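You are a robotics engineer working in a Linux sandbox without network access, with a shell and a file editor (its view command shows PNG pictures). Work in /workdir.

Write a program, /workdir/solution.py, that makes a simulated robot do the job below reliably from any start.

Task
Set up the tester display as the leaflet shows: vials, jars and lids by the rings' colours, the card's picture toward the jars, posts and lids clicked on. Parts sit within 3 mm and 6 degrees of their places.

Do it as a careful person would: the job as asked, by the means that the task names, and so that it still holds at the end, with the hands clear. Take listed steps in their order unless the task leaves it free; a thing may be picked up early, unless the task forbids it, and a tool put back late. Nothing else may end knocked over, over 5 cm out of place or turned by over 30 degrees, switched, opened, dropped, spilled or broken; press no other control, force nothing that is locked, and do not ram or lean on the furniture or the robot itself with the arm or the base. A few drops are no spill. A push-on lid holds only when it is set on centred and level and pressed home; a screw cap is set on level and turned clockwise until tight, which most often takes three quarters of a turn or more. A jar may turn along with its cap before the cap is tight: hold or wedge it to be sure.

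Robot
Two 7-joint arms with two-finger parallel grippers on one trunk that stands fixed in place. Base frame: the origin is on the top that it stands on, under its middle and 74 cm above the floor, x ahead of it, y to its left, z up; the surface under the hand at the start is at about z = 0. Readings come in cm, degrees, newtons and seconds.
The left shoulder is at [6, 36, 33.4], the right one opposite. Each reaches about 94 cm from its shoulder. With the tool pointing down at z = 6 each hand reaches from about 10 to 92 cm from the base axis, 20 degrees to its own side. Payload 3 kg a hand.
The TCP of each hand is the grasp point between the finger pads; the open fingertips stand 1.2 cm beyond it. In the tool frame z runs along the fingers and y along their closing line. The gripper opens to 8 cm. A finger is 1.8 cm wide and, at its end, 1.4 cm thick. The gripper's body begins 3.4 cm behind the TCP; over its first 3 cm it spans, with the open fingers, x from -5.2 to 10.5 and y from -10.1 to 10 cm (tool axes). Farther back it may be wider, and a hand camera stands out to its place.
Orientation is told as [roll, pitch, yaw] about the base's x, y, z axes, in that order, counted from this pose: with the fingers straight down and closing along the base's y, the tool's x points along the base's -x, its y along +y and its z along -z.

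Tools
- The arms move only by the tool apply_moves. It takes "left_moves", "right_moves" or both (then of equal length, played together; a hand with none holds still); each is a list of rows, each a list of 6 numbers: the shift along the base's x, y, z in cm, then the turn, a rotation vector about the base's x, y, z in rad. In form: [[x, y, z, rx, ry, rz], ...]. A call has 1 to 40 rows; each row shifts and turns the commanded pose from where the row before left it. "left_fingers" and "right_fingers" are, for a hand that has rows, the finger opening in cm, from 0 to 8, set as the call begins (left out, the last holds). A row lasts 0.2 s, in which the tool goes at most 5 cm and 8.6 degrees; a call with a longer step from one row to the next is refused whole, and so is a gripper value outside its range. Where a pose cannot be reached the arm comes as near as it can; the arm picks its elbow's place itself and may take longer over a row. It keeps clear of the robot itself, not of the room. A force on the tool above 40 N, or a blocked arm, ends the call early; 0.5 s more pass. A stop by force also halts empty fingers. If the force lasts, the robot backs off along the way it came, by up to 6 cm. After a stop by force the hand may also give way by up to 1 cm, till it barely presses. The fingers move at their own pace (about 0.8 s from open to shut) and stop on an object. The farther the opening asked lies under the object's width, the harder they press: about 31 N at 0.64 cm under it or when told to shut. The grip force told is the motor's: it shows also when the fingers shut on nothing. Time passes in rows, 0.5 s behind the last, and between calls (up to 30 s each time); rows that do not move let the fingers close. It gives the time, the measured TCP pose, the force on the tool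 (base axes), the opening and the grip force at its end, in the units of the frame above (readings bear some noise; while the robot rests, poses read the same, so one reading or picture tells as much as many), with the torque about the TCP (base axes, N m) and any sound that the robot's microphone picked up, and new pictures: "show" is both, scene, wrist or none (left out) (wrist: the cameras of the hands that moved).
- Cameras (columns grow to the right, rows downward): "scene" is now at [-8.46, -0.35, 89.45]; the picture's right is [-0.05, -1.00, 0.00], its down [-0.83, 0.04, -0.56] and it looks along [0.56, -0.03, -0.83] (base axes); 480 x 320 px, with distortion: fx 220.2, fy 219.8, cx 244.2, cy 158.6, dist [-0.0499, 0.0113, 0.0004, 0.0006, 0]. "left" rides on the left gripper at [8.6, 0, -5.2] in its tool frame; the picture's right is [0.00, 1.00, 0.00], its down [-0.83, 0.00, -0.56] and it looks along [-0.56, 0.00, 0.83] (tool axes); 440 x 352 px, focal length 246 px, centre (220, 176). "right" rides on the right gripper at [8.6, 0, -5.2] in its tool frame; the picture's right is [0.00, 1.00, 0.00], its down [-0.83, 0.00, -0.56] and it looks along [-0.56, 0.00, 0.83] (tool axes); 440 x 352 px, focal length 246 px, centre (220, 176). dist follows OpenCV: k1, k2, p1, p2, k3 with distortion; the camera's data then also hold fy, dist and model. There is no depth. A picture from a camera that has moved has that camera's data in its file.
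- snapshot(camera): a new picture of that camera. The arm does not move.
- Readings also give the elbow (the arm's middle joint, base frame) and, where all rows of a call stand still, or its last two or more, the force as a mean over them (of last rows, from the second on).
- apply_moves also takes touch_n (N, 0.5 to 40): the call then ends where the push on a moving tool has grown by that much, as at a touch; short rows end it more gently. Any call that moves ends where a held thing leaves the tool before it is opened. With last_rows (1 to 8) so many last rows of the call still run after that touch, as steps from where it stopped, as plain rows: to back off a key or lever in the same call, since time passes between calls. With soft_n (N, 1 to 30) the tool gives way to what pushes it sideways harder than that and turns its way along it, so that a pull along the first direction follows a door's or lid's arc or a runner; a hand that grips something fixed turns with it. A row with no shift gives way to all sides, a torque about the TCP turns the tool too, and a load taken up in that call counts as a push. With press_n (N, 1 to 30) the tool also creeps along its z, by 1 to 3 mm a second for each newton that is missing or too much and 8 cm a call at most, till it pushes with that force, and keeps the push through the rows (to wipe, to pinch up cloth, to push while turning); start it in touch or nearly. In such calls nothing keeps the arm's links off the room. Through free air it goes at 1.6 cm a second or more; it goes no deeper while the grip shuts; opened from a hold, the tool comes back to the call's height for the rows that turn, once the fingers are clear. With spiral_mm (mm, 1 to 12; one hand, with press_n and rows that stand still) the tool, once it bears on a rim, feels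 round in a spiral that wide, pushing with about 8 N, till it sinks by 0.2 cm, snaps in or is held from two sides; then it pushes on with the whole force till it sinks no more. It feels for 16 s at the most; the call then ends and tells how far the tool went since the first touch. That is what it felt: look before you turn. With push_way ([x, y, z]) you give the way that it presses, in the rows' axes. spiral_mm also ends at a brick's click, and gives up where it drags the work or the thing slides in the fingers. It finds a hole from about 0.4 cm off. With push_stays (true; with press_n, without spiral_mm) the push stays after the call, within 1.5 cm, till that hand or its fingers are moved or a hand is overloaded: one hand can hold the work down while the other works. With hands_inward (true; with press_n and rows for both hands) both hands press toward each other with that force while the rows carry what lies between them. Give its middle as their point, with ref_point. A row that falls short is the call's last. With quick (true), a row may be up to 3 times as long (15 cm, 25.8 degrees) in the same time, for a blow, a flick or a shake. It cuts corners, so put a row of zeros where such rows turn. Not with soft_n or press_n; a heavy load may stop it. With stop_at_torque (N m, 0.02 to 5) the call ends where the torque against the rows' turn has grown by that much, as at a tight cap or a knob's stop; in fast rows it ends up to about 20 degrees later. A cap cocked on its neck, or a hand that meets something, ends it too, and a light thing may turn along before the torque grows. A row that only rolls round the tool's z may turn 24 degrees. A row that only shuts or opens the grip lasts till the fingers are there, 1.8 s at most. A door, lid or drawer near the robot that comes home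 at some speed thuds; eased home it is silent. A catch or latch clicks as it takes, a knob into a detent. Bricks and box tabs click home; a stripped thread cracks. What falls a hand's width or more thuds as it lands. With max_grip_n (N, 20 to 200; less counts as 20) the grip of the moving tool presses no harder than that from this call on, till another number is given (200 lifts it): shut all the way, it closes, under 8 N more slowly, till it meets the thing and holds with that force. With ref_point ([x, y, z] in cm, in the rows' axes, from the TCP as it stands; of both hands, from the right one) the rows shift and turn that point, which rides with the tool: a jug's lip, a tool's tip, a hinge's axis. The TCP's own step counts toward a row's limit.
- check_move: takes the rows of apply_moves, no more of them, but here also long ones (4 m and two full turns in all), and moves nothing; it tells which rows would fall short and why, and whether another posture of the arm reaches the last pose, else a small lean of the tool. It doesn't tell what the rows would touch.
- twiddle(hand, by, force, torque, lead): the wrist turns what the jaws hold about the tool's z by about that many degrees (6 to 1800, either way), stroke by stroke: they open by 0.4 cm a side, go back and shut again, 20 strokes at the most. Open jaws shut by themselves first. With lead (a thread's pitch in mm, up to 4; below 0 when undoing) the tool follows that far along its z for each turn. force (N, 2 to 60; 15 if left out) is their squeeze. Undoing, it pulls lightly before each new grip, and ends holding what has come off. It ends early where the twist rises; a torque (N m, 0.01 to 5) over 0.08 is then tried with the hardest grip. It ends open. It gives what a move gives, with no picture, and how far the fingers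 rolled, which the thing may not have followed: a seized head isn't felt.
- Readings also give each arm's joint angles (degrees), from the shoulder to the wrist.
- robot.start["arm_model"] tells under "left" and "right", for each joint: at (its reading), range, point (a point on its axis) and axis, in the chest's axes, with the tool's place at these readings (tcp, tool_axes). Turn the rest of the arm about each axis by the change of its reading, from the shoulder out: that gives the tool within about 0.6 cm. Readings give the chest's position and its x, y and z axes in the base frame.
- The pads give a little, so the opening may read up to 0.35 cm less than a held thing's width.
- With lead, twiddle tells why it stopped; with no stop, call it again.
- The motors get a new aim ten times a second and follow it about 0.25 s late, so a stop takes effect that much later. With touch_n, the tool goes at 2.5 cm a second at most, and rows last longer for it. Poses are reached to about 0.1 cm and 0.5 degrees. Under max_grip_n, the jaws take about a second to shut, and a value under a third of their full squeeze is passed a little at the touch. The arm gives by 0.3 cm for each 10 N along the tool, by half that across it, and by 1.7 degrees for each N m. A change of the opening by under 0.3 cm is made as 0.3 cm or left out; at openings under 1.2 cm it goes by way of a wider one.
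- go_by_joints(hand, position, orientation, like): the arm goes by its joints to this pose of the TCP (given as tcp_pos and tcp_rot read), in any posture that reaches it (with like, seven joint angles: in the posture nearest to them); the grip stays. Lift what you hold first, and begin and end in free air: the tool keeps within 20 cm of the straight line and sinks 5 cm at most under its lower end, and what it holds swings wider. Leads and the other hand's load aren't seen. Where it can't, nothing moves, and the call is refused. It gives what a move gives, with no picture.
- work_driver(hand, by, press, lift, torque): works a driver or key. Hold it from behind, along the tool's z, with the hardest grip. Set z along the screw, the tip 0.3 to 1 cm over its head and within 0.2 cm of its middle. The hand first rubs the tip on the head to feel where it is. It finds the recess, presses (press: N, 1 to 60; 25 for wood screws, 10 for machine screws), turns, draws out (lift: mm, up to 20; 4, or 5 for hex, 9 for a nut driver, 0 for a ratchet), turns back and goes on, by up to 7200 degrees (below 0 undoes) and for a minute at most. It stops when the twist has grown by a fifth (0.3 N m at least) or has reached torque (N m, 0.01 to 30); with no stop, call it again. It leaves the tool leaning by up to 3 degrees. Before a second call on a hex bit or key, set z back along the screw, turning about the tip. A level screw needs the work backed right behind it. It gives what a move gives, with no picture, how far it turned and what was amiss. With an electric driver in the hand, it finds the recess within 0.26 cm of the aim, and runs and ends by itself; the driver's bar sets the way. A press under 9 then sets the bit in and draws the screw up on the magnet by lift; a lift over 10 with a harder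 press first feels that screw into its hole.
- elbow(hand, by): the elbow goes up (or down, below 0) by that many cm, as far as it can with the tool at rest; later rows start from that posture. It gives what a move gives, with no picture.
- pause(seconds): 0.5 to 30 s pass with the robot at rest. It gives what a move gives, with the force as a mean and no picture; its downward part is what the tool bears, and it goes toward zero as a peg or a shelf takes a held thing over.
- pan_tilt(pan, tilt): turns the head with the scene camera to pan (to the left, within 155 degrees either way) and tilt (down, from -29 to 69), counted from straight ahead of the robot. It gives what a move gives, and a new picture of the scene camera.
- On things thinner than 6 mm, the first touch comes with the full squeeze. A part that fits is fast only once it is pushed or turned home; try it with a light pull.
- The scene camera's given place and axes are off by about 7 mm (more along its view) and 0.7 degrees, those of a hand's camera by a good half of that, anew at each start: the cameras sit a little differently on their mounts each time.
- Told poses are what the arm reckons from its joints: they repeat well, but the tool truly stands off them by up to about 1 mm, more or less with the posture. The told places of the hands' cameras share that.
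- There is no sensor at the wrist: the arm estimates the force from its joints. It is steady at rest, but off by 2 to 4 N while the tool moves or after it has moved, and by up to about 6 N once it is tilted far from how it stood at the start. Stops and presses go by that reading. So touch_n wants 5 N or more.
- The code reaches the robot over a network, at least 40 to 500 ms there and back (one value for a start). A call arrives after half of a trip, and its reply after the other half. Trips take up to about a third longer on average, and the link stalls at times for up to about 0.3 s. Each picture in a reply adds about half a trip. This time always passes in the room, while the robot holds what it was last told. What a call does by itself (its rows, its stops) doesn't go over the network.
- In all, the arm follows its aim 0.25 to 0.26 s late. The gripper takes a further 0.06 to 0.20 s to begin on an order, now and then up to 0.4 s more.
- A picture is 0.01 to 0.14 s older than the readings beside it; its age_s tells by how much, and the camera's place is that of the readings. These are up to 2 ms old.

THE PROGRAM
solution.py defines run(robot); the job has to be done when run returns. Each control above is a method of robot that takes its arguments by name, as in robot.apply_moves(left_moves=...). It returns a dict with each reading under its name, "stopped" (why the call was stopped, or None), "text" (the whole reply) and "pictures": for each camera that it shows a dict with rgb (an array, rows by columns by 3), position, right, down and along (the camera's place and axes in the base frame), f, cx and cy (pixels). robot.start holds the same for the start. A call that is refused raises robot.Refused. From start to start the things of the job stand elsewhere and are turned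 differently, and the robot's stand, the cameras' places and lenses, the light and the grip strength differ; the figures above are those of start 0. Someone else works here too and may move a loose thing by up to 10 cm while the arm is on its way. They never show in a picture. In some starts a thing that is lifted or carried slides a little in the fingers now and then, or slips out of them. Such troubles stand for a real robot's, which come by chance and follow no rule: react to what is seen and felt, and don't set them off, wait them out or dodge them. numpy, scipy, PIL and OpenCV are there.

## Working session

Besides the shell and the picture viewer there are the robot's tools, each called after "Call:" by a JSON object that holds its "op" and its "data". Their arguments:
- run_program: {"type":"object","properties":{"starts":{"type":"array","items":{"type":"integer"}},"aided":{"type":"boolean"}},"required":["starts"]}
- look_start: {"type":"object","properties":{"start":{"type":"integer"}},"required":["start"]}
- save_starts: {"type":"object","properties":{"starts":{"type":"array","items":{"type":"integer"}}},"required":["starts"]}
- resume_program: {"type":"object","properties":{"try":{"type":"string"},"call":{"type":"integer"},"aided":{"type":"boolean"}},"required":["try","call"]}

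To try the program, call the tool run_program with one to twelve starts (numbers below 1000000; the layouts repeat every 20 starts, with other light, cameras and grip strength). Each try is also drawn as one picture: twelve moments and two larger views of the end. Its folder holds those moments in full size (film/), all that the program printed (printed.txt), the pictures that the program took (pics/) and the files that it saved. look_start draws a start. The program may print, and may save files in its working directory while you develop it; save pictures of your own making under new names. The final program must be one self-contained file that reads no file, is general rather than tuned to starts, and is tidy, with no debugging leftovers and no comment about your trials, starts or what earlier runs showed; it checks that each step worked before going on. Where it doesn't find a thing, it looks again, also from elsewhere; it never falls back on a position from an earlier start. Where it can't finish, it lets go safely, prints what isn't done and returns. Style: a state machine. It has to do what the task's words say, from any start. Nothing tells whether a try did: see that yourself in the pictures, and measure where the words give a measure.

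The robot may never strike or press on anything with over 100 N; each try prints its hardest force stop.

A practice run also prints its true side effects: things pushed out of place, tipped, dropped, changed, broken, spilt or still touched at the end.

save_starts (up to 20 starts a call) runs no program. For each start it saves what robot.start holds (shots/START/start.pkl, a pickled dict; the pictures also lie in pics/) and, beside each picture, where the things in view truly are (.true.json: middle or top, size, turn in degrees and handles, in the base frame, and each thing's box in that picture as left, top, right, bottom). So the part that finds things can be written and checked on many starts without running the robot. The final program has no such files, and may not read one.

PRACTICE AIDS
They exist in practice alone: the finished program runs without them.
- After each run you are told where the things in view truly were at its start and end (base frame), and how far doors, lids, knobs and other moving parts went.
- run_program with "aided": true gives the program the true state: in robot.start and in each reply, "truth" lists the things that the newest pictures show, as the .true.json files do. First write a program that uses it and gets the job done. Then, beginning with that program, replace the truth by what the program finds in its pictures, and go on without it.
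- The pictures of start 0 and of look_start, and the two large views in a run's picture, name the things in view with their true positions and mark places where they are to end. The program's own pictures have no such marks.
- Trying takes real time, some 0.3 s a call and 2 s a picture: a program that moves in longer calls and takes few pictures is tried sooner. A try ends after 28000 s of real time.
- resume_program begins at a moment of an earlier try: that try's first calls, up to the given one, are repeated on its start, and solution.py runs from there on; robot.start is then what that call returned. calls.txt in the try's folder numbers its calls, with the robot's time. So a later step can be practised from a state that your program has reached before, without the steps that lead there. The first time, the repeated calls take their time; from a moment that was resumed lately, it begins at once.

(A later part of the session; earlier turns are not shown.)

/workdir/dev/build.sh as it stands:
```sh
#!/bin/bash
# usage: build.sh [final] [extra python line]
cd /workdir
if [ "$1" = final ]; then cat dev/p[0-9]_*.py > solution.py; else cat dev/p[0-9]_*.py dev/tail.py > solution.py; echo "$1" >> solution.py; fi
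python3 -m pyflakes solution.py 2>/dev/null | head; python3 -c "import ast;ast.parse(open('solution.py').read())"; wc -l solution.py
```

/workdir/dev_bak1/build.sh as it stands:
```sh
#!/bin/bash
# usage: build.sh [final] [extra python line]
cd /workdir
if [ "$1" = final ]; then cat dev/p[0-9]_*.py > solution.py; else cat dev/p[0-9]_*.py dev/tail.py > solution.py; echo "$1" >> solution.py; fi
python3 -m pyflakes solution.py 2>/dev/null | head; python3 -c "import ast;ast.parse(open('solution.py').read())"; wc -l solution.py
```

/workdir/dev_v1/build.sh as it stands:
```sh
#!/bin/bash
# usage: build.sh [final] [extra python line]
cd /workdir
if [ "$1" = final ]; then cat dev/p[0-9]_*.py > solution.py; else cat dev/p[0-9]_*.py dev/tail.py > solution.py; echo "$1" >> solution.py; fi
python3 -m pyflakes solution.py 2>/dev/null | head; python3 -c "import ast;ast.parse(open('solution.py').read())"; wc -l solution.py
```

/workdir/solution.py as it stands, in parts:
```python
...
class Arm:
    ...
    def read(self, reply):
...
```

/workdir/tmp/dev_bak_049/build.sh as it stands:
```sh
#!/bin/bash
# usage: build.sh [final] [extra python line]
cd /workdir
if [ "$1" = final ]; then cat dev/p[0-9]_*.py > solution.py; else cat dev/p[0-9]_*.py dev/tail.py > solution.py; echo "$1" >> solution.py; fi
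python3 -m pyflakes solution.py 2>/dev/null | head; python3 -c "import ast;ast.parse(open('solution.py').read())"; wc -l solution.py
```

```bash
cd /workdir; cat dev/p3_vision.py
```

```text
# ----------------------------------------------------------------------------------- vision

CHANNELS = (*COLOURS, "coloured", "wood", "neutral", "light")


@cache
def look_of(paint):
    """What a paint is expected to show in a view's channels: on a side, and on a face that looks up."""
    if paint and paint.startswith("dark"):
        return [look[:-1] + [-0.6] for look in look_of(paint.split()[1])]
    lights = {"white": (0.3, 1.0), "grey": (-0.5, 0.3), "shade": (-0.6, -0.6), "black": (-1.3, -1.3), "steel": (0.2, 0.2),
              "wood": (-0.5, 0.3)}.get(paint, (0.0, 0.0))
    blends = {None: {"wood": 0.4, "neutral": 0.6}, "print": {"teal": 0.45, "neutral": 0.55},
              "pale": {"teal": 0.22, "wood": 0.2, "neutral": 0.58}}
    shares = blends.get(paint, {paint if paint in CHANNELS else "neutral": 1.0})
    return [[shares.get(channel, 0.0) for channel in CHANNELS[:-1]] + [light] for light in lights]


def looks_along(shape, pose, eye, rays):
    """How far off a posed shape is along each ray (inf beside it), and what the channels should show there."""
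    reach, index, face = shape.cast(apply(inverse(pose), eye), rays @ pose[:3, :3])
    upward = np.abs(pose[2, :3]).argmax()
    lit = face == (upward if shape.symmetry or upward == 2 else 0)
    looks = np.array([look_of(solid.paint) for solid in shape.solids] + [look_of(None)])
    return reach, looks[index, lit.astype(int)]


def ramp(value, start, end):
    return np.clip((value - start) / (end - start), 0, 1)


def white_balance(rgb):
    """Channel gains that turn the prevailing colour of a picture, that of the table, into grey."""
    pixels = rgb[rgb.shape[0] // 12:rgb.shape[0] * 2 // 3].reshape(-1, 3).astype(float)
    pixels = pixels[(pixels.max(axis=1) < 235) & (pixels.min(axis=1) > 25)]
    tints = np.log(pixels) - np.log(pixels).mean(axis=1, keepdims=True)
    tint = np.median(tints, axis=0)
    for reach in (0.2, 0.12, 0.08):
        off = np.linalg.norm(tints - tint, axis=1)
        tint = np.median(tints[off <= max(reach, np.percentile(off, 10))], axis=0)
    return np.exp(tint.max() - tint)


class View:
    """A picture, the camera's pose, and for each pixel how much it looks like each paint."""

    def __init__(self, picture, gains, mount=None):
        rgb, self.focal = np.asarray(picture["rgb"], np.uint8), picture["f"]
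        self.centre = np.array([picture["cx"], picture["cy"]]) - 0.5
        if picture.get("dist") is not None:
            ideal = np.array([[self.focal, 0, self.centre[0]], [0, self.focal, self.centre[1]], [0, 0, 1]])
            lens = ideal.copy()
            lens[1, 1] = picture.get("fy", self.focal)
            rgb = cv2.undistort(rgb, lens, np.asarray(picture["dist"], float), None, ideal)
        axes = Rotation.from_matrix(np.array([picture[key] for key in ("right", "down", "along")]).T)
        self.told = pose_of(picture["position"], axes.as_matrix())
        self.pose = self.told if mount is None else self.told @ mount
        self.size = np.array(rgb.shape[1::-1])
        self.linear = (rgb.astype(np.float32) / 255) ** 2
        self.channels, self.yellow = self.classify(cv2.GaussianBlur(rgb.astype(np.float32) / 255, (0, 0), 0.6), gains)
        self.blurred, self.blockers = {}, []

    @staticmethod
    def classify(rgb, gains):
        burnt, rgb = ramp(rgb, 0.92, 0.98), rgb * gains.astype(np.float32)
        likely = rgb.max(axis=2, keepdims=True).repeat(3, axis=2)       # what an over-exposed channel would show
        likely[..., 0] = np.maximum(likely[..., 0], 1.7 * rgb[..., 1] - 0.7 * rgb[..., 2])
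        rgb = rgb + burnt * (likely - rgb)
        hue = cv2.cvtColor(rgb, cv2.COLOR_RGB2HSV)[..., 0]
        strength = np.ptp(rgb, axis=2) / (rgb.max(axis=2) + 0.04)

        def tint(middle, width, faint):
            return ramp(np.abs(wrap(hue - middle)), 1.7 * width, width) * ramp(strength, faint, faint + 0.2)

        warm = tint(28, 13, 0.2)
        deep = ramp((rgb[..., 0] - rgb[..., 1]) / (rgb[..., 0] + 0.04), 0.31, 0.42)
        colours = [tint(338, 16, 0.12), tint(168, 25, 0.12), warm * deep, tint(272, 22, 0.1)]
        light = np.log(rgb.mean(axis=2) + 0.05)
        channels = [*colours, np.max(colours, axis=0), warm * (1 - deep), ramp(strength, 0.42, 0.17), light]
        return np.stack(channels, axis=-1).astype(np.float32), tint(50, 5, 0.55)

    @property
    def eye(self):
        return self.pose[:3, 3]

    def project(self, points):
        local = (points - self.eye) @ self.pose[:3, :3]
        return local[..., :2] / np.maximum(local[..., 2:], 1e-3) * self.focal + self.centre

    def rays_through(self, pixels):
        return unit(np.column_stack([(pixels - self.centre) / self.focal, np.ones(len(pixels))]) @ self.pose[:3, :3].T)

    def inside(self, pixels, margin=3):
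        return np.all((pixels > margin) & (pixels < self.size - 1 - margin), axis=-1)

    def channels_at(self, pixels, blur=0):
        if blur not in self.blurred:
            self.blurred[blur] = cv2.blur(self.channels, (2 * blur + 1, 2 * blur + 1))
        pixels = np.clip(pixels + 0.5, 0, self.size - 1).astype(np.int32)
        return self.blurred[blur].reshape(-1, len(CHANNELS)).take(pixels[..., 1] * self.size[0] + pixels[..., 0], axis=0)

    def near_paint(self, points, paint, pixels):
        size = 2 * int(pixels) + 1
        mask = cv2.dilate((self.channels[..., CHANNELS.index(paint)] > 0.5).astype(np.uint8), np.ones((size, size)))
        column, row = np.rint(self.project(points)).astype(int).T
        return mask[row, column] > 0

    def may_hide(self, shape, pose, bodies):
        """Those of the bodies, and of the view's own blockers, that are in line with a shape."""
        def cone(shape, pose):
            toward = apply(pose, shape.middle) - self.eye
            return unit(toward), np.arcsin(min(1.0, (shape.radius + 1) / np.linalg.norm(toward)))

        axis, width = cone(shape, pose)
        bodies = [(body, *cone(*body)) for body in [*self.blockers, *bodies]]
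        return [body for body, toward, wide in bodies if toward @ axis > np.cos(min(np.pi, width + wide))]

    def meets(self, points, bodies):
        """On the rays through these points: how far behind each the nearest body is, and its look."""
        rays, reach = unit(points - self.eye), np.linalg.norm(points - self.eye, axis=1)
        nearest, looks = np.full(len(points), np.inf), np.zeros((len(points), len(CHANNELS)))
        for shape, pose in bodies:
            toward = apply(pose, shape.middle) - self.eye
            near = np.flatnonzero(toward @ toward - (rays @ toward) ** 2 < shape.radius ** 2)
            if len(near):
                met, look = looks_along(shape, pose, self.eye, rays[near])
                nearer = met < nearest[near]
                nearest[near[nearer]], looks[near[nearer]] = met[nearer], look[nearer]
        return nearest - reach, looks


@dataclass
class Outline:
    """Points on the lines that a shape shows to an eye, in the shape's frame."""
    points: np.ndarray
    across: np.ndarray      # unit vectors across the lines, square to the line of sight
    length: np.ndarray      # less than 1 for foreshortened lines
    looks: np.ndarray       # what the channels should show on either side
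    depth: np.ndarray       # how far behind the line the shape is on that side (inf beside it)

    @property
    def step(self):
        return self.looks[:, 0] - self.looks[:, 1]

    @property
    def matters(self):
        return np.minimum((self.step ** 2).sum(axis=1), 1) * self.length

    def only(self, keep):
        return Outline(*(values[keep] for values in vars(self).values()))

    def distinct(self):
        return self.only(((self.step ** 2).sum(axis=1) > 0.12) & (self.matters > 0.03))


def outline_of(shape, pose, eye, spacing, blur):
    points, tangents = shape.edges(apply(inverse(pose), eye), spacing)
    sights = points - apply(inverse(pose), eye)
    across = np.cross(unit(sights), tangents)
    across, length = unit(across), np.linalg.norm(across, axis=1)

    def either_side(offset):
        rays = unit(sights[:, None] + across[:, None] * [[offset], [-offset]]).reshape(-1, 3)
        met, looks = looks_along(shape, pose, eye, rays @ pose[:3, :3].T)
        return met.reshape(-1, 2) - np.linalg.norm(sights, axis=1)[:, None], looks.reshape(-1, 2, len(CHANNELS))

    behind, sharp = either_side(0.015)
    shows = (np.abs(behind).min(axis=1) < 0.3) & (behind.max(axis=1) > -0.1)
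    points, sights, across, length, sharp = (values[shows] for values in (points, sights, across, length, sharp))
    behind, looks = either_side(blur)
    outline = Outline(points, across, length, looks, behind)
    return outline.only(((sharp[:, 0] - sharp[:, 1] - 0.5 * outline.step) * outline.step).sum(axis=1) > 0).distinct()


def evidence(step, measured):
    """How well measured changes across lines agree with the expected ones, 1 at best."""
    return np.clip(np.einsum("...c,...c", unit(step).astype(np.float32), measured) / 0.6, -0.5, 1)


@dataclass
class Match:
    pose: np.ndarray
    quality: float = 0.0        # the share of the outline in view that the picture bears out
    in_view: float = 0.0        # the share of the outline that is in the picture and not hidden
    painted: float = 0.0        # how well the shape's own paints show within it
    covariance: np.ndarray = None

    @property
    def score(self):
        """How sure it is that this is the thing, when nothing says that it should be here."""
        return self.quality * self.painted * min(1.0, 0.25 + self.in_view / 1.2)


def find_edges(view, outline, pose, reach):
    """Looks across the outline for edges: their offsets in pixels, their weights, the normals."""
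    points = apply(pose, outline.points)
    pixels = view.project(points)
    normals = unit(view.project(points + 0.01 * outline.across @ pose[:3, :3].T) - pixels)
    offsets = np.arange(-reach - 1.5, reach + 1.6, 0.5)
    line = pixels[:, None] + normals[:, None] * offsets[:, None]
    along = normals[:, None, ::-1] * [0.8, -0.8]
    profile = sum(cv2.remap(view.linear, (line + k * along).astype(np.float32), None, cv2.INTER_CUBIC,
                            borderMode=cv2.BORDER_REPLICATE) for k in (-1, 0, 1)) / 3
    slope = np.linalg.norm(profile[:, 2:] - profile[:, :-2], axis=2)
    before, middle, after = slope[:, 1:-3], slope[:, 2:-2], slope[:, 3:-1]
    level = np.linalg.norm(profile[:, 6:] + profile[:, :-6], axis=2) / 2 + 0.02
    channels = view.channels_at(line)
    agrees = evidence(outline.step[:, None], channels[:, 6:] - channels[:, :-6])
    weight = (middle >= before) & (middle > after)
    weight = weight * ramp(middle / level, 0.03, 0.2) * ramp(agrees, 0.0, 0.4)
    best = (weight * np.exp(-(offsets[3:-3] / (reach + 0.5)) ** 2)).argmax(axis=1)
    at = np.arange(len(best)), best
    bend = np.minimum(before[at] - 2 * middle[at] + after[at], -1e-9)
    return offsets[3:-3][best] + np.clip(0.25 * (before[at] - after[at]) / bend, -0.3, 0.3), weight[at], normals


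def visible_outline(view, shape, pose, bodies):
    """The part of a shape's outline that the view should show among the bodies, and its share of the whole."""
    pixel = max(np.linalg.norm(apply(pose, shape.middle) - view.eye), 8.0) / view.focal
    whole = outline_of(shape, pose, view.eye, 3 * pixel, 1.3 * pixel)
    sides = whole.points[:, None] + whole.across[:, None] * [[2.5 * pixel], [-2.5 * pixel]]
    behind, backdrop = view.meets(apply(pose, sides).reshape(-1, 3), bodies)
    behind, backdrop = behind.reshape(-1, 2), backdrop.reshape(whole.looks.shape)
    covered = behind < whole.depth - 2 * pixel
    whole.looks, whole.depth = np.where(covered[..., None], backdrop, whole.looks), np.where(covered, np.inf, whole.depth)
    shows = view.inside(view.project(apply(pose, whole.points))) & (behind.min(axis=1) > -0.25 - 5 * pixel)
    wood = CHANNELS.index("wood")
    on_board = np.isinf(whole.depth) & (view.channels_at(view.project(apply(pose, sides)))[..., wood] > 0.5)
    blends_in = (on_board & (whole.looks[:, ::-1, wood] == 1)).any(axis=1)
    return whole.only(shows & ~blends_in).distinct(), shows.mean() if len(shows) else 0.0


def bias_of(view, shape, pose):
    """The covariance of what no number of edge points averages out: blur, shading and the camera's own error."""
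    sight = apply(pose, shape.middle) - view.eye
    distance, size = np.linalg.norm(sight), np.sort(shape.half)[1:].mean()
    edge = 0.01 + 0.25 * distance / view.focal
    about_middle = covariance_of([0.03 + 0.003 * distance] * 3 + [0.1 + np.degrees(edge / size)] * 3)
    about_middle[:3, :3] += np.outer(sight, sight) * (edge / size) ** 2
    to_origin = np.eye(6)
    to_origin[:3, 3:] = np.cross(np.eye(3), pose[:3, :3] @ shape.middle)
    return to_origin @ about_middle @ to_origin.T


def fit(view, shape, anchor, doubt, blockers=(), reaches=(5, 3, 2, 1.5, 1.5), start=None):
    """Moves a shape, within the covariance `doubt` of a pose, until its outline lies on the picture's edges."""
    pose, stiffness = anchor if start is None else start, np.linalg.inv(doubt)
    blockers = view.may_hide(shape, pose, blockers)
    for reach in reaches:
        outline, in_view = visible_outline(view, shape, pose, blockers)
        if len(outline.points) < 12:
            return Match(pose)
        offsets, weights, normals = find_edges(view, outline, pose, reach)
        points = apply(pose, outline.points)
        pixels = view.project(points)
        shifts = np.column_stack([((view.project(points + 1e-4 * axis) - pixels) * normals).sum(axis=1) / 1e-4
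                                  for axis in np.eye(3)])
        jacobian = np.hstack([shifts, np.cross(points - pose[:3, 3], shifts)])
        trust = weights * outline.matters
        trust = trust / 0.3 ** 2 / max(1.0, np.sqrt(trust.sum() / 10))
        twist, pull = np.zeros(6), stiffness @ twist_between(pose, anchor)
        for slack in np.geomspace(reach, max(0.5, reach / 4), 5):
            robust = trust / (1 + ((offsets - jacobian @ twist) / slack) ** 2) ** 2
            covariance = np.linalg.inv(jacobian.T @ (jacobian * robust[:, None]) + stiffness)
            twist = covariance @ (jacobian.T @ (robust * offsets) + pull)
        pose = nudged(pose, twist)
    on_edge = np.minimum(2 * weights, 1) * ramp(np.abs(offsets - jacobian @ twist), 1.3, 0.6)
    pinning = outline.matters[:, None] * outline.across ** 2
    pinned = ((on_edge @ pinning + 1) / (pinning.sum(axis=0) + 1))[shape.half.argmax()]
    sides = view.channels_at(pixels[:, None] + normals[:, None] * np.array([1.5, -1.5])[:, None])
    own = np.isfinite(outline.depth)
    paints = outline.looks[own][:, :-1].argmax(axis=1)
    shown = sides[own][np.arange(len(paints)), paints]
    painted = min([1.0] + [np.mean(shown[paints == paint]) + 2.0 / np.sum(paints == paint) for paint in np.unique(paints)])
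    quality = np.average(on_edge, weights=outline.matters) * ramp(pinned, -0.2, 0.5)
    return Match(pose, quality, in_view, ramp(painted, 0.0, 0.35), covariance + bias_of(view, shape, pose))


def best_fit(view, shape, pose, doubt, blockers=()):
    """As `fit`, but tried from all round the pose where the outline may have caught on a wrong edge."""
    best = fit(view, shape, pose, doubt, blockers)
    if best.quality < 0.93 and best.in_view > 0.1:
        step = 4 * np.linalg.norm(apply(pose, shape.skin) - view.eye, axis=1).min() / view.focal
        for shift in ((0, 0, 0), (1, 0, 0), (-1, 0, 0), (0, 1, 0), (0, -1, 0)):
            match = fit(view, shape, pose, doubt, blockers, (2.5, 2, 1.5, 1.5), shifted(pose, step * np.array(shift)))
            best = match if match.quality > best.quality + 0.02 else best
    return best


def within_outline(view, shape, pose, bodies):
    """Pixels at which a shape should show among the bodies, its look there, and that of what is behind it."""
    corners = np.clip(view.project(apply(pose, shape.skin)), 0, view.size)
    pixels = np.stack(np.meshgrid(*np.linspace(corners.min(axis=0), corners.max(axis=0), 16).T), axis=-1).reshape(-1, 2)
    rays = view.rays_through(pixels)
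    reach, looks = looks_along(shape, pose, view.eye, rays)
    met = np.flatnonzero(np.isfinite(reach) & view.inside(pixels))
    behind, backdrop = view.meets(view.eye + rays[met] * reach[met, None], view.may_hide(shape, pose, bodies))
    shows = behind > -0.3
    return pixels[met[shows]], looks[met[shows]], backdrop[shows]


def has_colour(view, shape, pose, bodies, paint):
    """False if another colour prevails within a shape's outline. At its edges, purple on wood passes for pink."""
    pixels, looks, _ = within_outline(view, shape, pose, bodies)
    channel = CHANNELS.index(paint)
    votes = (view.channels_at(pixels[looks[:, channel] > 0.5], blur=1)[:, :len(COLOURS)] ** 2).sum(axis=0)
    votes[COLOURS.index("pink")] /= 2
    return votes.max() < votes[channel] + 1


def stands_out(view, shape, pose, bodies, paint):
    """False if other bodies of the same paint account for what is seen within a shape's outline as well as it does."""
    pixels, looks, backdrop = within_outline(view, shape, pose, bodies)
    channel = CHANNELS.index(paint)
    seen = ramp(view.channels_at(pixels)[:, channel], 0.05, 0.5)
    gains = np.abs(seen - backdrop[:, channel]) - np.abs(seen - looks[:, channel])
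    return backdrop[:, channel].sum() < 0.25 * len(gains) or gains.sum() > 0.06 * len(gains)


def template_of(shape, pose, eye, slack):
    """A thinned outline for searching, kept for eyes that look from about the same direction."""
    toward = apply(inverse(pose), eye) - shape.middle
    key = (np.abs(pose[2, :3]).argmax(), round(np.degrees(np.arctan2(toward[1], toward[0])) / 15), round(np.log(slack) * 3),
           round(np.degrees(np.arccos(unit(toward)[2])) / 8), round(np.log(np.linalg.norm(toward)) * 4))
    if key not in shape.templates:
        outline = outline_of(shape, pose, eye, slack, 0.7 * slack)
        draw = np.random.default_rng(0).random(len(outline.matters)) ** (1 / outline.matters)
        shape.templates[key] = outline.only(np.argsort(-draw)[:96])
    return shape.templates[key]


def grid(middle, radius, step, height):
    line = np.arange(-radius, radius + step / 2, step)
    x, y = np.meshgrid(line, line)
    return np.stack([x + middle[0], y + middle[1], 0 * x + height], axis=-1)[np.hypot(x, y) <= radius + step]


def best_places(found, count):
    """Of (score, x, y, yaw), the best few that are apart from each other."""
    places = []
    for _, *place in sorted(found, reverse=True):
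        if len(places) < count and all(np.hypot(*np.subtract(place, other)[:2]) > 2 for other in places):
            places.append(place)
    return places


def search_rims(view, rims, height, middle, radius, count=3):
    """The likeliest (x, y, yaw) of a pattern of thin white lines at a height, given as points (x, y, weight)."""
    cell, margin = 0.25, 14.0
    ridges = cv2.morphologyEx(np.sqrt(view.linear).min(axis=2), cv2.MORPH_TOPHAT, np.ones((11, 11)))
    line = np.arange(-radius - margin, radius + margin, cell)
    x, y = np.meshgrid(line + middle[0], line + middle[1])
    pixels = view.project(np.stack([x, y, 0 * x + height], axis=-1)).astype(np.float32)
    level = cv2.remap(ramp(ridges, 0.06, 0.35), pixels, None, cv2.INTER_LINEAR)
    level = cv2.dilate(level, np.ones((3, 3))) - 0.7 * cv2.blur(level, (13, 13))
    found, bins = [], np.arange(-margin - cell / 2, margin + cell, cell)
    for yaw in range(0, 180, 2):
        across, along = (rims[:, :2] @ turn("z", yaw)[:2, :2].T).T
        kernel = np.histogram2d(along, across, bins, weights=rims[:, 2])[0]
        agrees = cv2.filter2D(level, -1, kernel, borderType=cv2.BORDER_CONSTANT)
        best = agrees.argmax()
        found.append((agrees.flat[best], x.flat[best], y.flat[best], yaw))
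    return best_places(found, count)


def search_lying(view, shape, rest, middle, radius, count=3):
    """As `search`, for a grey bar on its side. It is found by its plain upper face, whatever lies around it."""
    rest = upright(0, 0, 0, -np.degrees(np.arctan2(rest[1, 2], rest[0, 2]))) @ rest
    rest = shifted(rest, -apply(rest, shape.middle) * [1, 1, 0])
    cell, found, corner = 0.2, [], apply(rest, shape.skin).max(axis=0)
    line = np.arange(-radius - corner[0], radius + corner[0], cell)
    level = np.stack([*np.meshgrid(line, line), np.full((len(line), len(line)), corner[2])], axis=-1)
    long, wide = np.rint(corner[:2] / cell).astype(int).tolist()
    for yaw in range(0, 180, 5):
        points = apply(upright(*middle[:2], 0, yaw), level)
        pixels = view.project(points)
        seen = view.channels_at(pixels)[..., CHANNELS.index("neutral"):]
        across, along = (ramp(np.abs(np.gradient(seen, axis=axis)).sum(axis=2), 0.015, 0.05) for axis in (0, 1))
        sides = cv2.blur(cv2.dilate(across, np.ones((3, 1))), (2 * long - 1, 1))
        ends = cv2.blur(cv2.dilate(along, np.ones((1, 3))), (1, 2 * wide - 1))
        plain = cv2.blur(seen[..., 0] * (1 - np.maximum(across, along)) * view.inside(pixels), (2 * long - 5, 2 * wide - 5))
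        agrees = plain * np.roll(sides, wide, 0) * np.roll(sides, -wide, 0) * (np.roll(ends, long, 1) + np.roll(ends, -long, 1))
        best = agrees.argmax()
        found.append((agrees.flat[best], *points.reshape(-1, 3)[best, :2], yaw))
    return [upright(x, y, 0, yaw + flip) @ rest for x, y, yaw in best_places(found, count) for flip in (0, 180)]


def search(view, shape, rest, middle, radius, paint=None, gain=1.0, count=4):
    """The likeliest poses of a shape that rests as in `rest`, turned anyhow, within `radius` of `middle`."""
    centre = apply(rest, shape.middle)
    rest = shifted(rest, -centre * [1, 1, 0])
    distance = np.linalg.norm(view.eye - [middle[0], middle[1], centre[2]])
    slack = max(2 * distance / view.focal, shape.radius / 14)
    spots = grid(middle, radius, 1.4 * slack, centre[2])
    spots = spots[view.inside(view.project(spots))]
    if paint is not None:
        spots = spots[view.near_paint(spots, paint, shape.half[:2].max() * view.focal / distance)]
    period = shape.symmetry if abs(rest[2, 2]) > 0.999 else 360
    span = np.linalg.norm(apply(rest, shape.skin)[:, :2], axis=1).max()
    yaws = np.linspace(0, period, max(1, int(np.radians(period) * span / slack / 1.2)), endpoint=False)
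    tiles = np.floor(spots[:, :2] / (0.3 * distance))
    found = []
    for tile in np.unique(tiles, axis=0):
        for yaw in yaws:
            origins, turned = spots[(tiles == tile).all(axis=1)] * [1, 1, 0], upright(0, 0, 0, yaw) @ rest
            template = template_of(shape, turned, view.eye - origins.mean(axis=0), slack)
            points, across = apply(turned, template.points), slack * template.across @ turned[:3, :3].T
            total, blur = np.zeros(len(origins)), int(0.8 * slack * view.focal / np.linalg.norm(view.eye - origins[0]))
            for stage, keep in ((slice(0, 16), 20 + len(origins) // 8), (slice(16, 48), 10), (slice(48, 96), 2)):
                ahead, behind = (view.project(origins[:, None] + points[stage] + side * across[stage]) for side in (1, -1))
                agrees = evidence(template.step[stage], gain * (view.channels_at(ahead, blur) - view.channels_at(behind, blur)))
                total = total + np.where(view.inside(ahead), agrees, 0.15).sum(axis=1)
                best = np.argsort(-total)[:keep]
                origins, total = origins[best], total[best]
            found += [(score / max(len(points), 24), shifted(turned, origin)) for score, origin in zip(total, origins)]
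    poses = []
    for _, pose in sorted(found, key=lambda entry: -entry[0]):
        if len(poses) < count and all(shape.separation(pose, other) > 4 * slack for other in poses):
            poses.append(pose)
    return poses
```

```bash
cd /workdir/dev; ./build.sh final; cd ..; awk 'length>132{print FILENAME": "FNR": "length}' solution.py; grep -n -i -E "open\(|pickle|truth|debug|TODO|run [0-9]|start [0-9]|import os|import sys" solution.py; python3 - <<'EOF'
import ast,re,collections
src=open('/workdir/solution.py').read(); t=ast.parse(src)
names=[n.name for n in ast.walk(t) if isinstance(n,(ast.FunctionDef,ast.ClassDef))]
names+=[x.id for n in t.body if isinstance(n,ast.Assign) for tg in n.targets for x in ast.walk(tg) if isinstance(x,ast.Name)]
words=collections.Counter(re.findall(r'\w+',src))
print('used once:',[n for n in names if words[n]<2])
EOF
md5sum solution.py; cp solution.py tmp/final_063.py; mkdir -p tmp/dev063; cp dev/p[0-9]_*.py tmp/dev063/; cat tmp/chk055.py | head -40
```

```text
2229 solution.py
used once: ['__str__']
b14572862b668e7e992a8457e44f10a1  solution.py
import numpy as np
# plinth, riser, card, posts(x,y,yaw), vials(p,t,o,pu), jars or lids(p,t,o,pu)
D={
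136:((51.2,-2.7,170),(51,-4.1,170),(50,-9.7,170),[(56.8,-10.9,170),(43.1,-8.5,-10)],[(59.6,-5.5),(53.9,-4.6),(48.1,-3.5),(42.4,-2.6)],[(60.7,1.2),(54.9,2.2),(49.3,3.2),(43.6,4.2)]),
137:((55.1,8.2,-8),(55.4,9.6,-8),(56.3,15.2,-8),[(63.1,14.3,-8),(49.2,16.3,172)],[(46.7,10.8),(52.5,10),(58.2,9.1),(64,8.2)],[(45.7,4.1),(51.5,3.2),(57.2,2.3),(63,1.5)]),
138:((47.1,5.9,-48),(48.1,6.8,132),(52.3,10.7,-48),[(57,5.5,133),(47.6,15.9,133)],[(42.3,13.2),(46.2,8.9),(50.1,4.6),(53.9,.3)],[(37.1,8.7),(41.1,4.3),(45,.1),(48.9,-4.2)]),
139:((53.3,-7.2,155),(52.8,-8.5,-26),(50.3,-13.6,155),[(44,-10.6,155),(56.6,-16.6,-26)],[(60.7,-12.3),(55.4,-9.8),(50.2,-7.2),(45,-4.7)],[(63.6,-6),(58.2,-3.5),(53.1,-1),(47.9,1.5)]),
140:((55.2,-2.2,-70),(56.5,-1.7,110),(61.9,.2,-70),[(59.5,6.8,110),(64.3,-6.3,-70)],[(53.5,6.6),(55.5,1),(57.4,-4.4),(59.3,-9.9)],[(47.1,4.1),(49.1,-1.3),(51.1,-6.9),(53.1,-12.2)]),
141:((53.6,-4.3,157),(53.1,-5.6,157),(50.8,-10.9,157),[(44.4,-8.1,157),(57.3,-13.6,157)],[(61.2,-9),(55.8,-6.7),(50.5,-4.4),(45.1,-2.1)],[(63.8,-2.6),(58.4,-.4),(53.1,1.8),(47.8,4.1)]),
142:((51.3,3.3,-107),(52.6,2.9,-107),(58.1,1.2,-107),[(60.1,8,73),(56.1,-5.4,73)],[(55,11.2),(53.4,5.7),(51.7,.1),(50,-5.4)],[(48.6,13.2),(46.8,7.7),(45.3,2.1),(43.6,-3.5)]),
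144:((54.3,-6.2,170),(54.1,-7.6,-10),(52.9,-13.2,170),[(59.9,-14.4,-10),(46.2,-12,169)],[(62.6,-9.1),(57,-8.1),(51.2,-7),(45.5,-6)],[(63.9,-2.4),(58.1,-1.3),(52.3,-.3),(46.7,.7)]),
145:((49.4,10.5,176),(49.3,9.1,176),(48.9,3.4,176),[(41.9,3.9,176),(55.8,2.9,-4)],[(58,8.5),(52.2,9),(46.4,9.4),(40.6,9.8)],[(58.4,15.3),(52.6,15.8),(46.9,16.1),(41.1,16.5)]),
146:((55.4,9,165),(55,7.6,-15),(53.7,2.1,165),[(46.8,3.9,165),(60.4,.3,165)],[(63.5,5.5),(57.8,7),(52.3,8.4),(46.6,9.9)],[(65.2,12),(59.6,13.5),(54,15),(48.3,16.5)]),
147:((52.7,0,-167),(53,-1.3,13),(54.4,-6.9,-167),[(47.5,-8.5,13),(61.1,-5.3,13)],[(61.5,.7),(55.8,-.6),(50.2,-1.9),(44.6,-3.4)],[(60,7.3),(54.2,6),(48.6,4.7),(43,3.3)])}
C=(-8.7,-2.9,2.9,8.7)
for s,(P,R,K,posts,V,J) in D.items():
    a=np.radians(P[2]); M=np.array([[np.cos(a),-np.sin(a)],[np.sin(a),np.cos(a)]]); loc=lambda p:M.T@(np.array(p[:2])-P[:2])
    e=lambda p,q:np.linalg.norm(loc(p)-q)
    half=lambda p:abs((p[2]-P[2]+90)%180-90)
    print(s,'riser %.2f card %.2f (turn %.1f) posts %.2f vials %.2f jars %.2f  other turns %.0f'%(e(R,(0,1.4)),e(K,(0,7.1)),(K[2]-P[2]+180)%360-180,max(min(e(p,(x,7.1)) for x in(-7,7)) for p in posts),max(e(p,(x,1.4)) for p,x in zip(V,C)),max(e(p,(x,-5.5)) for p,x in zip(J,C)),max(half(p) for p in posts+[R])))
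```

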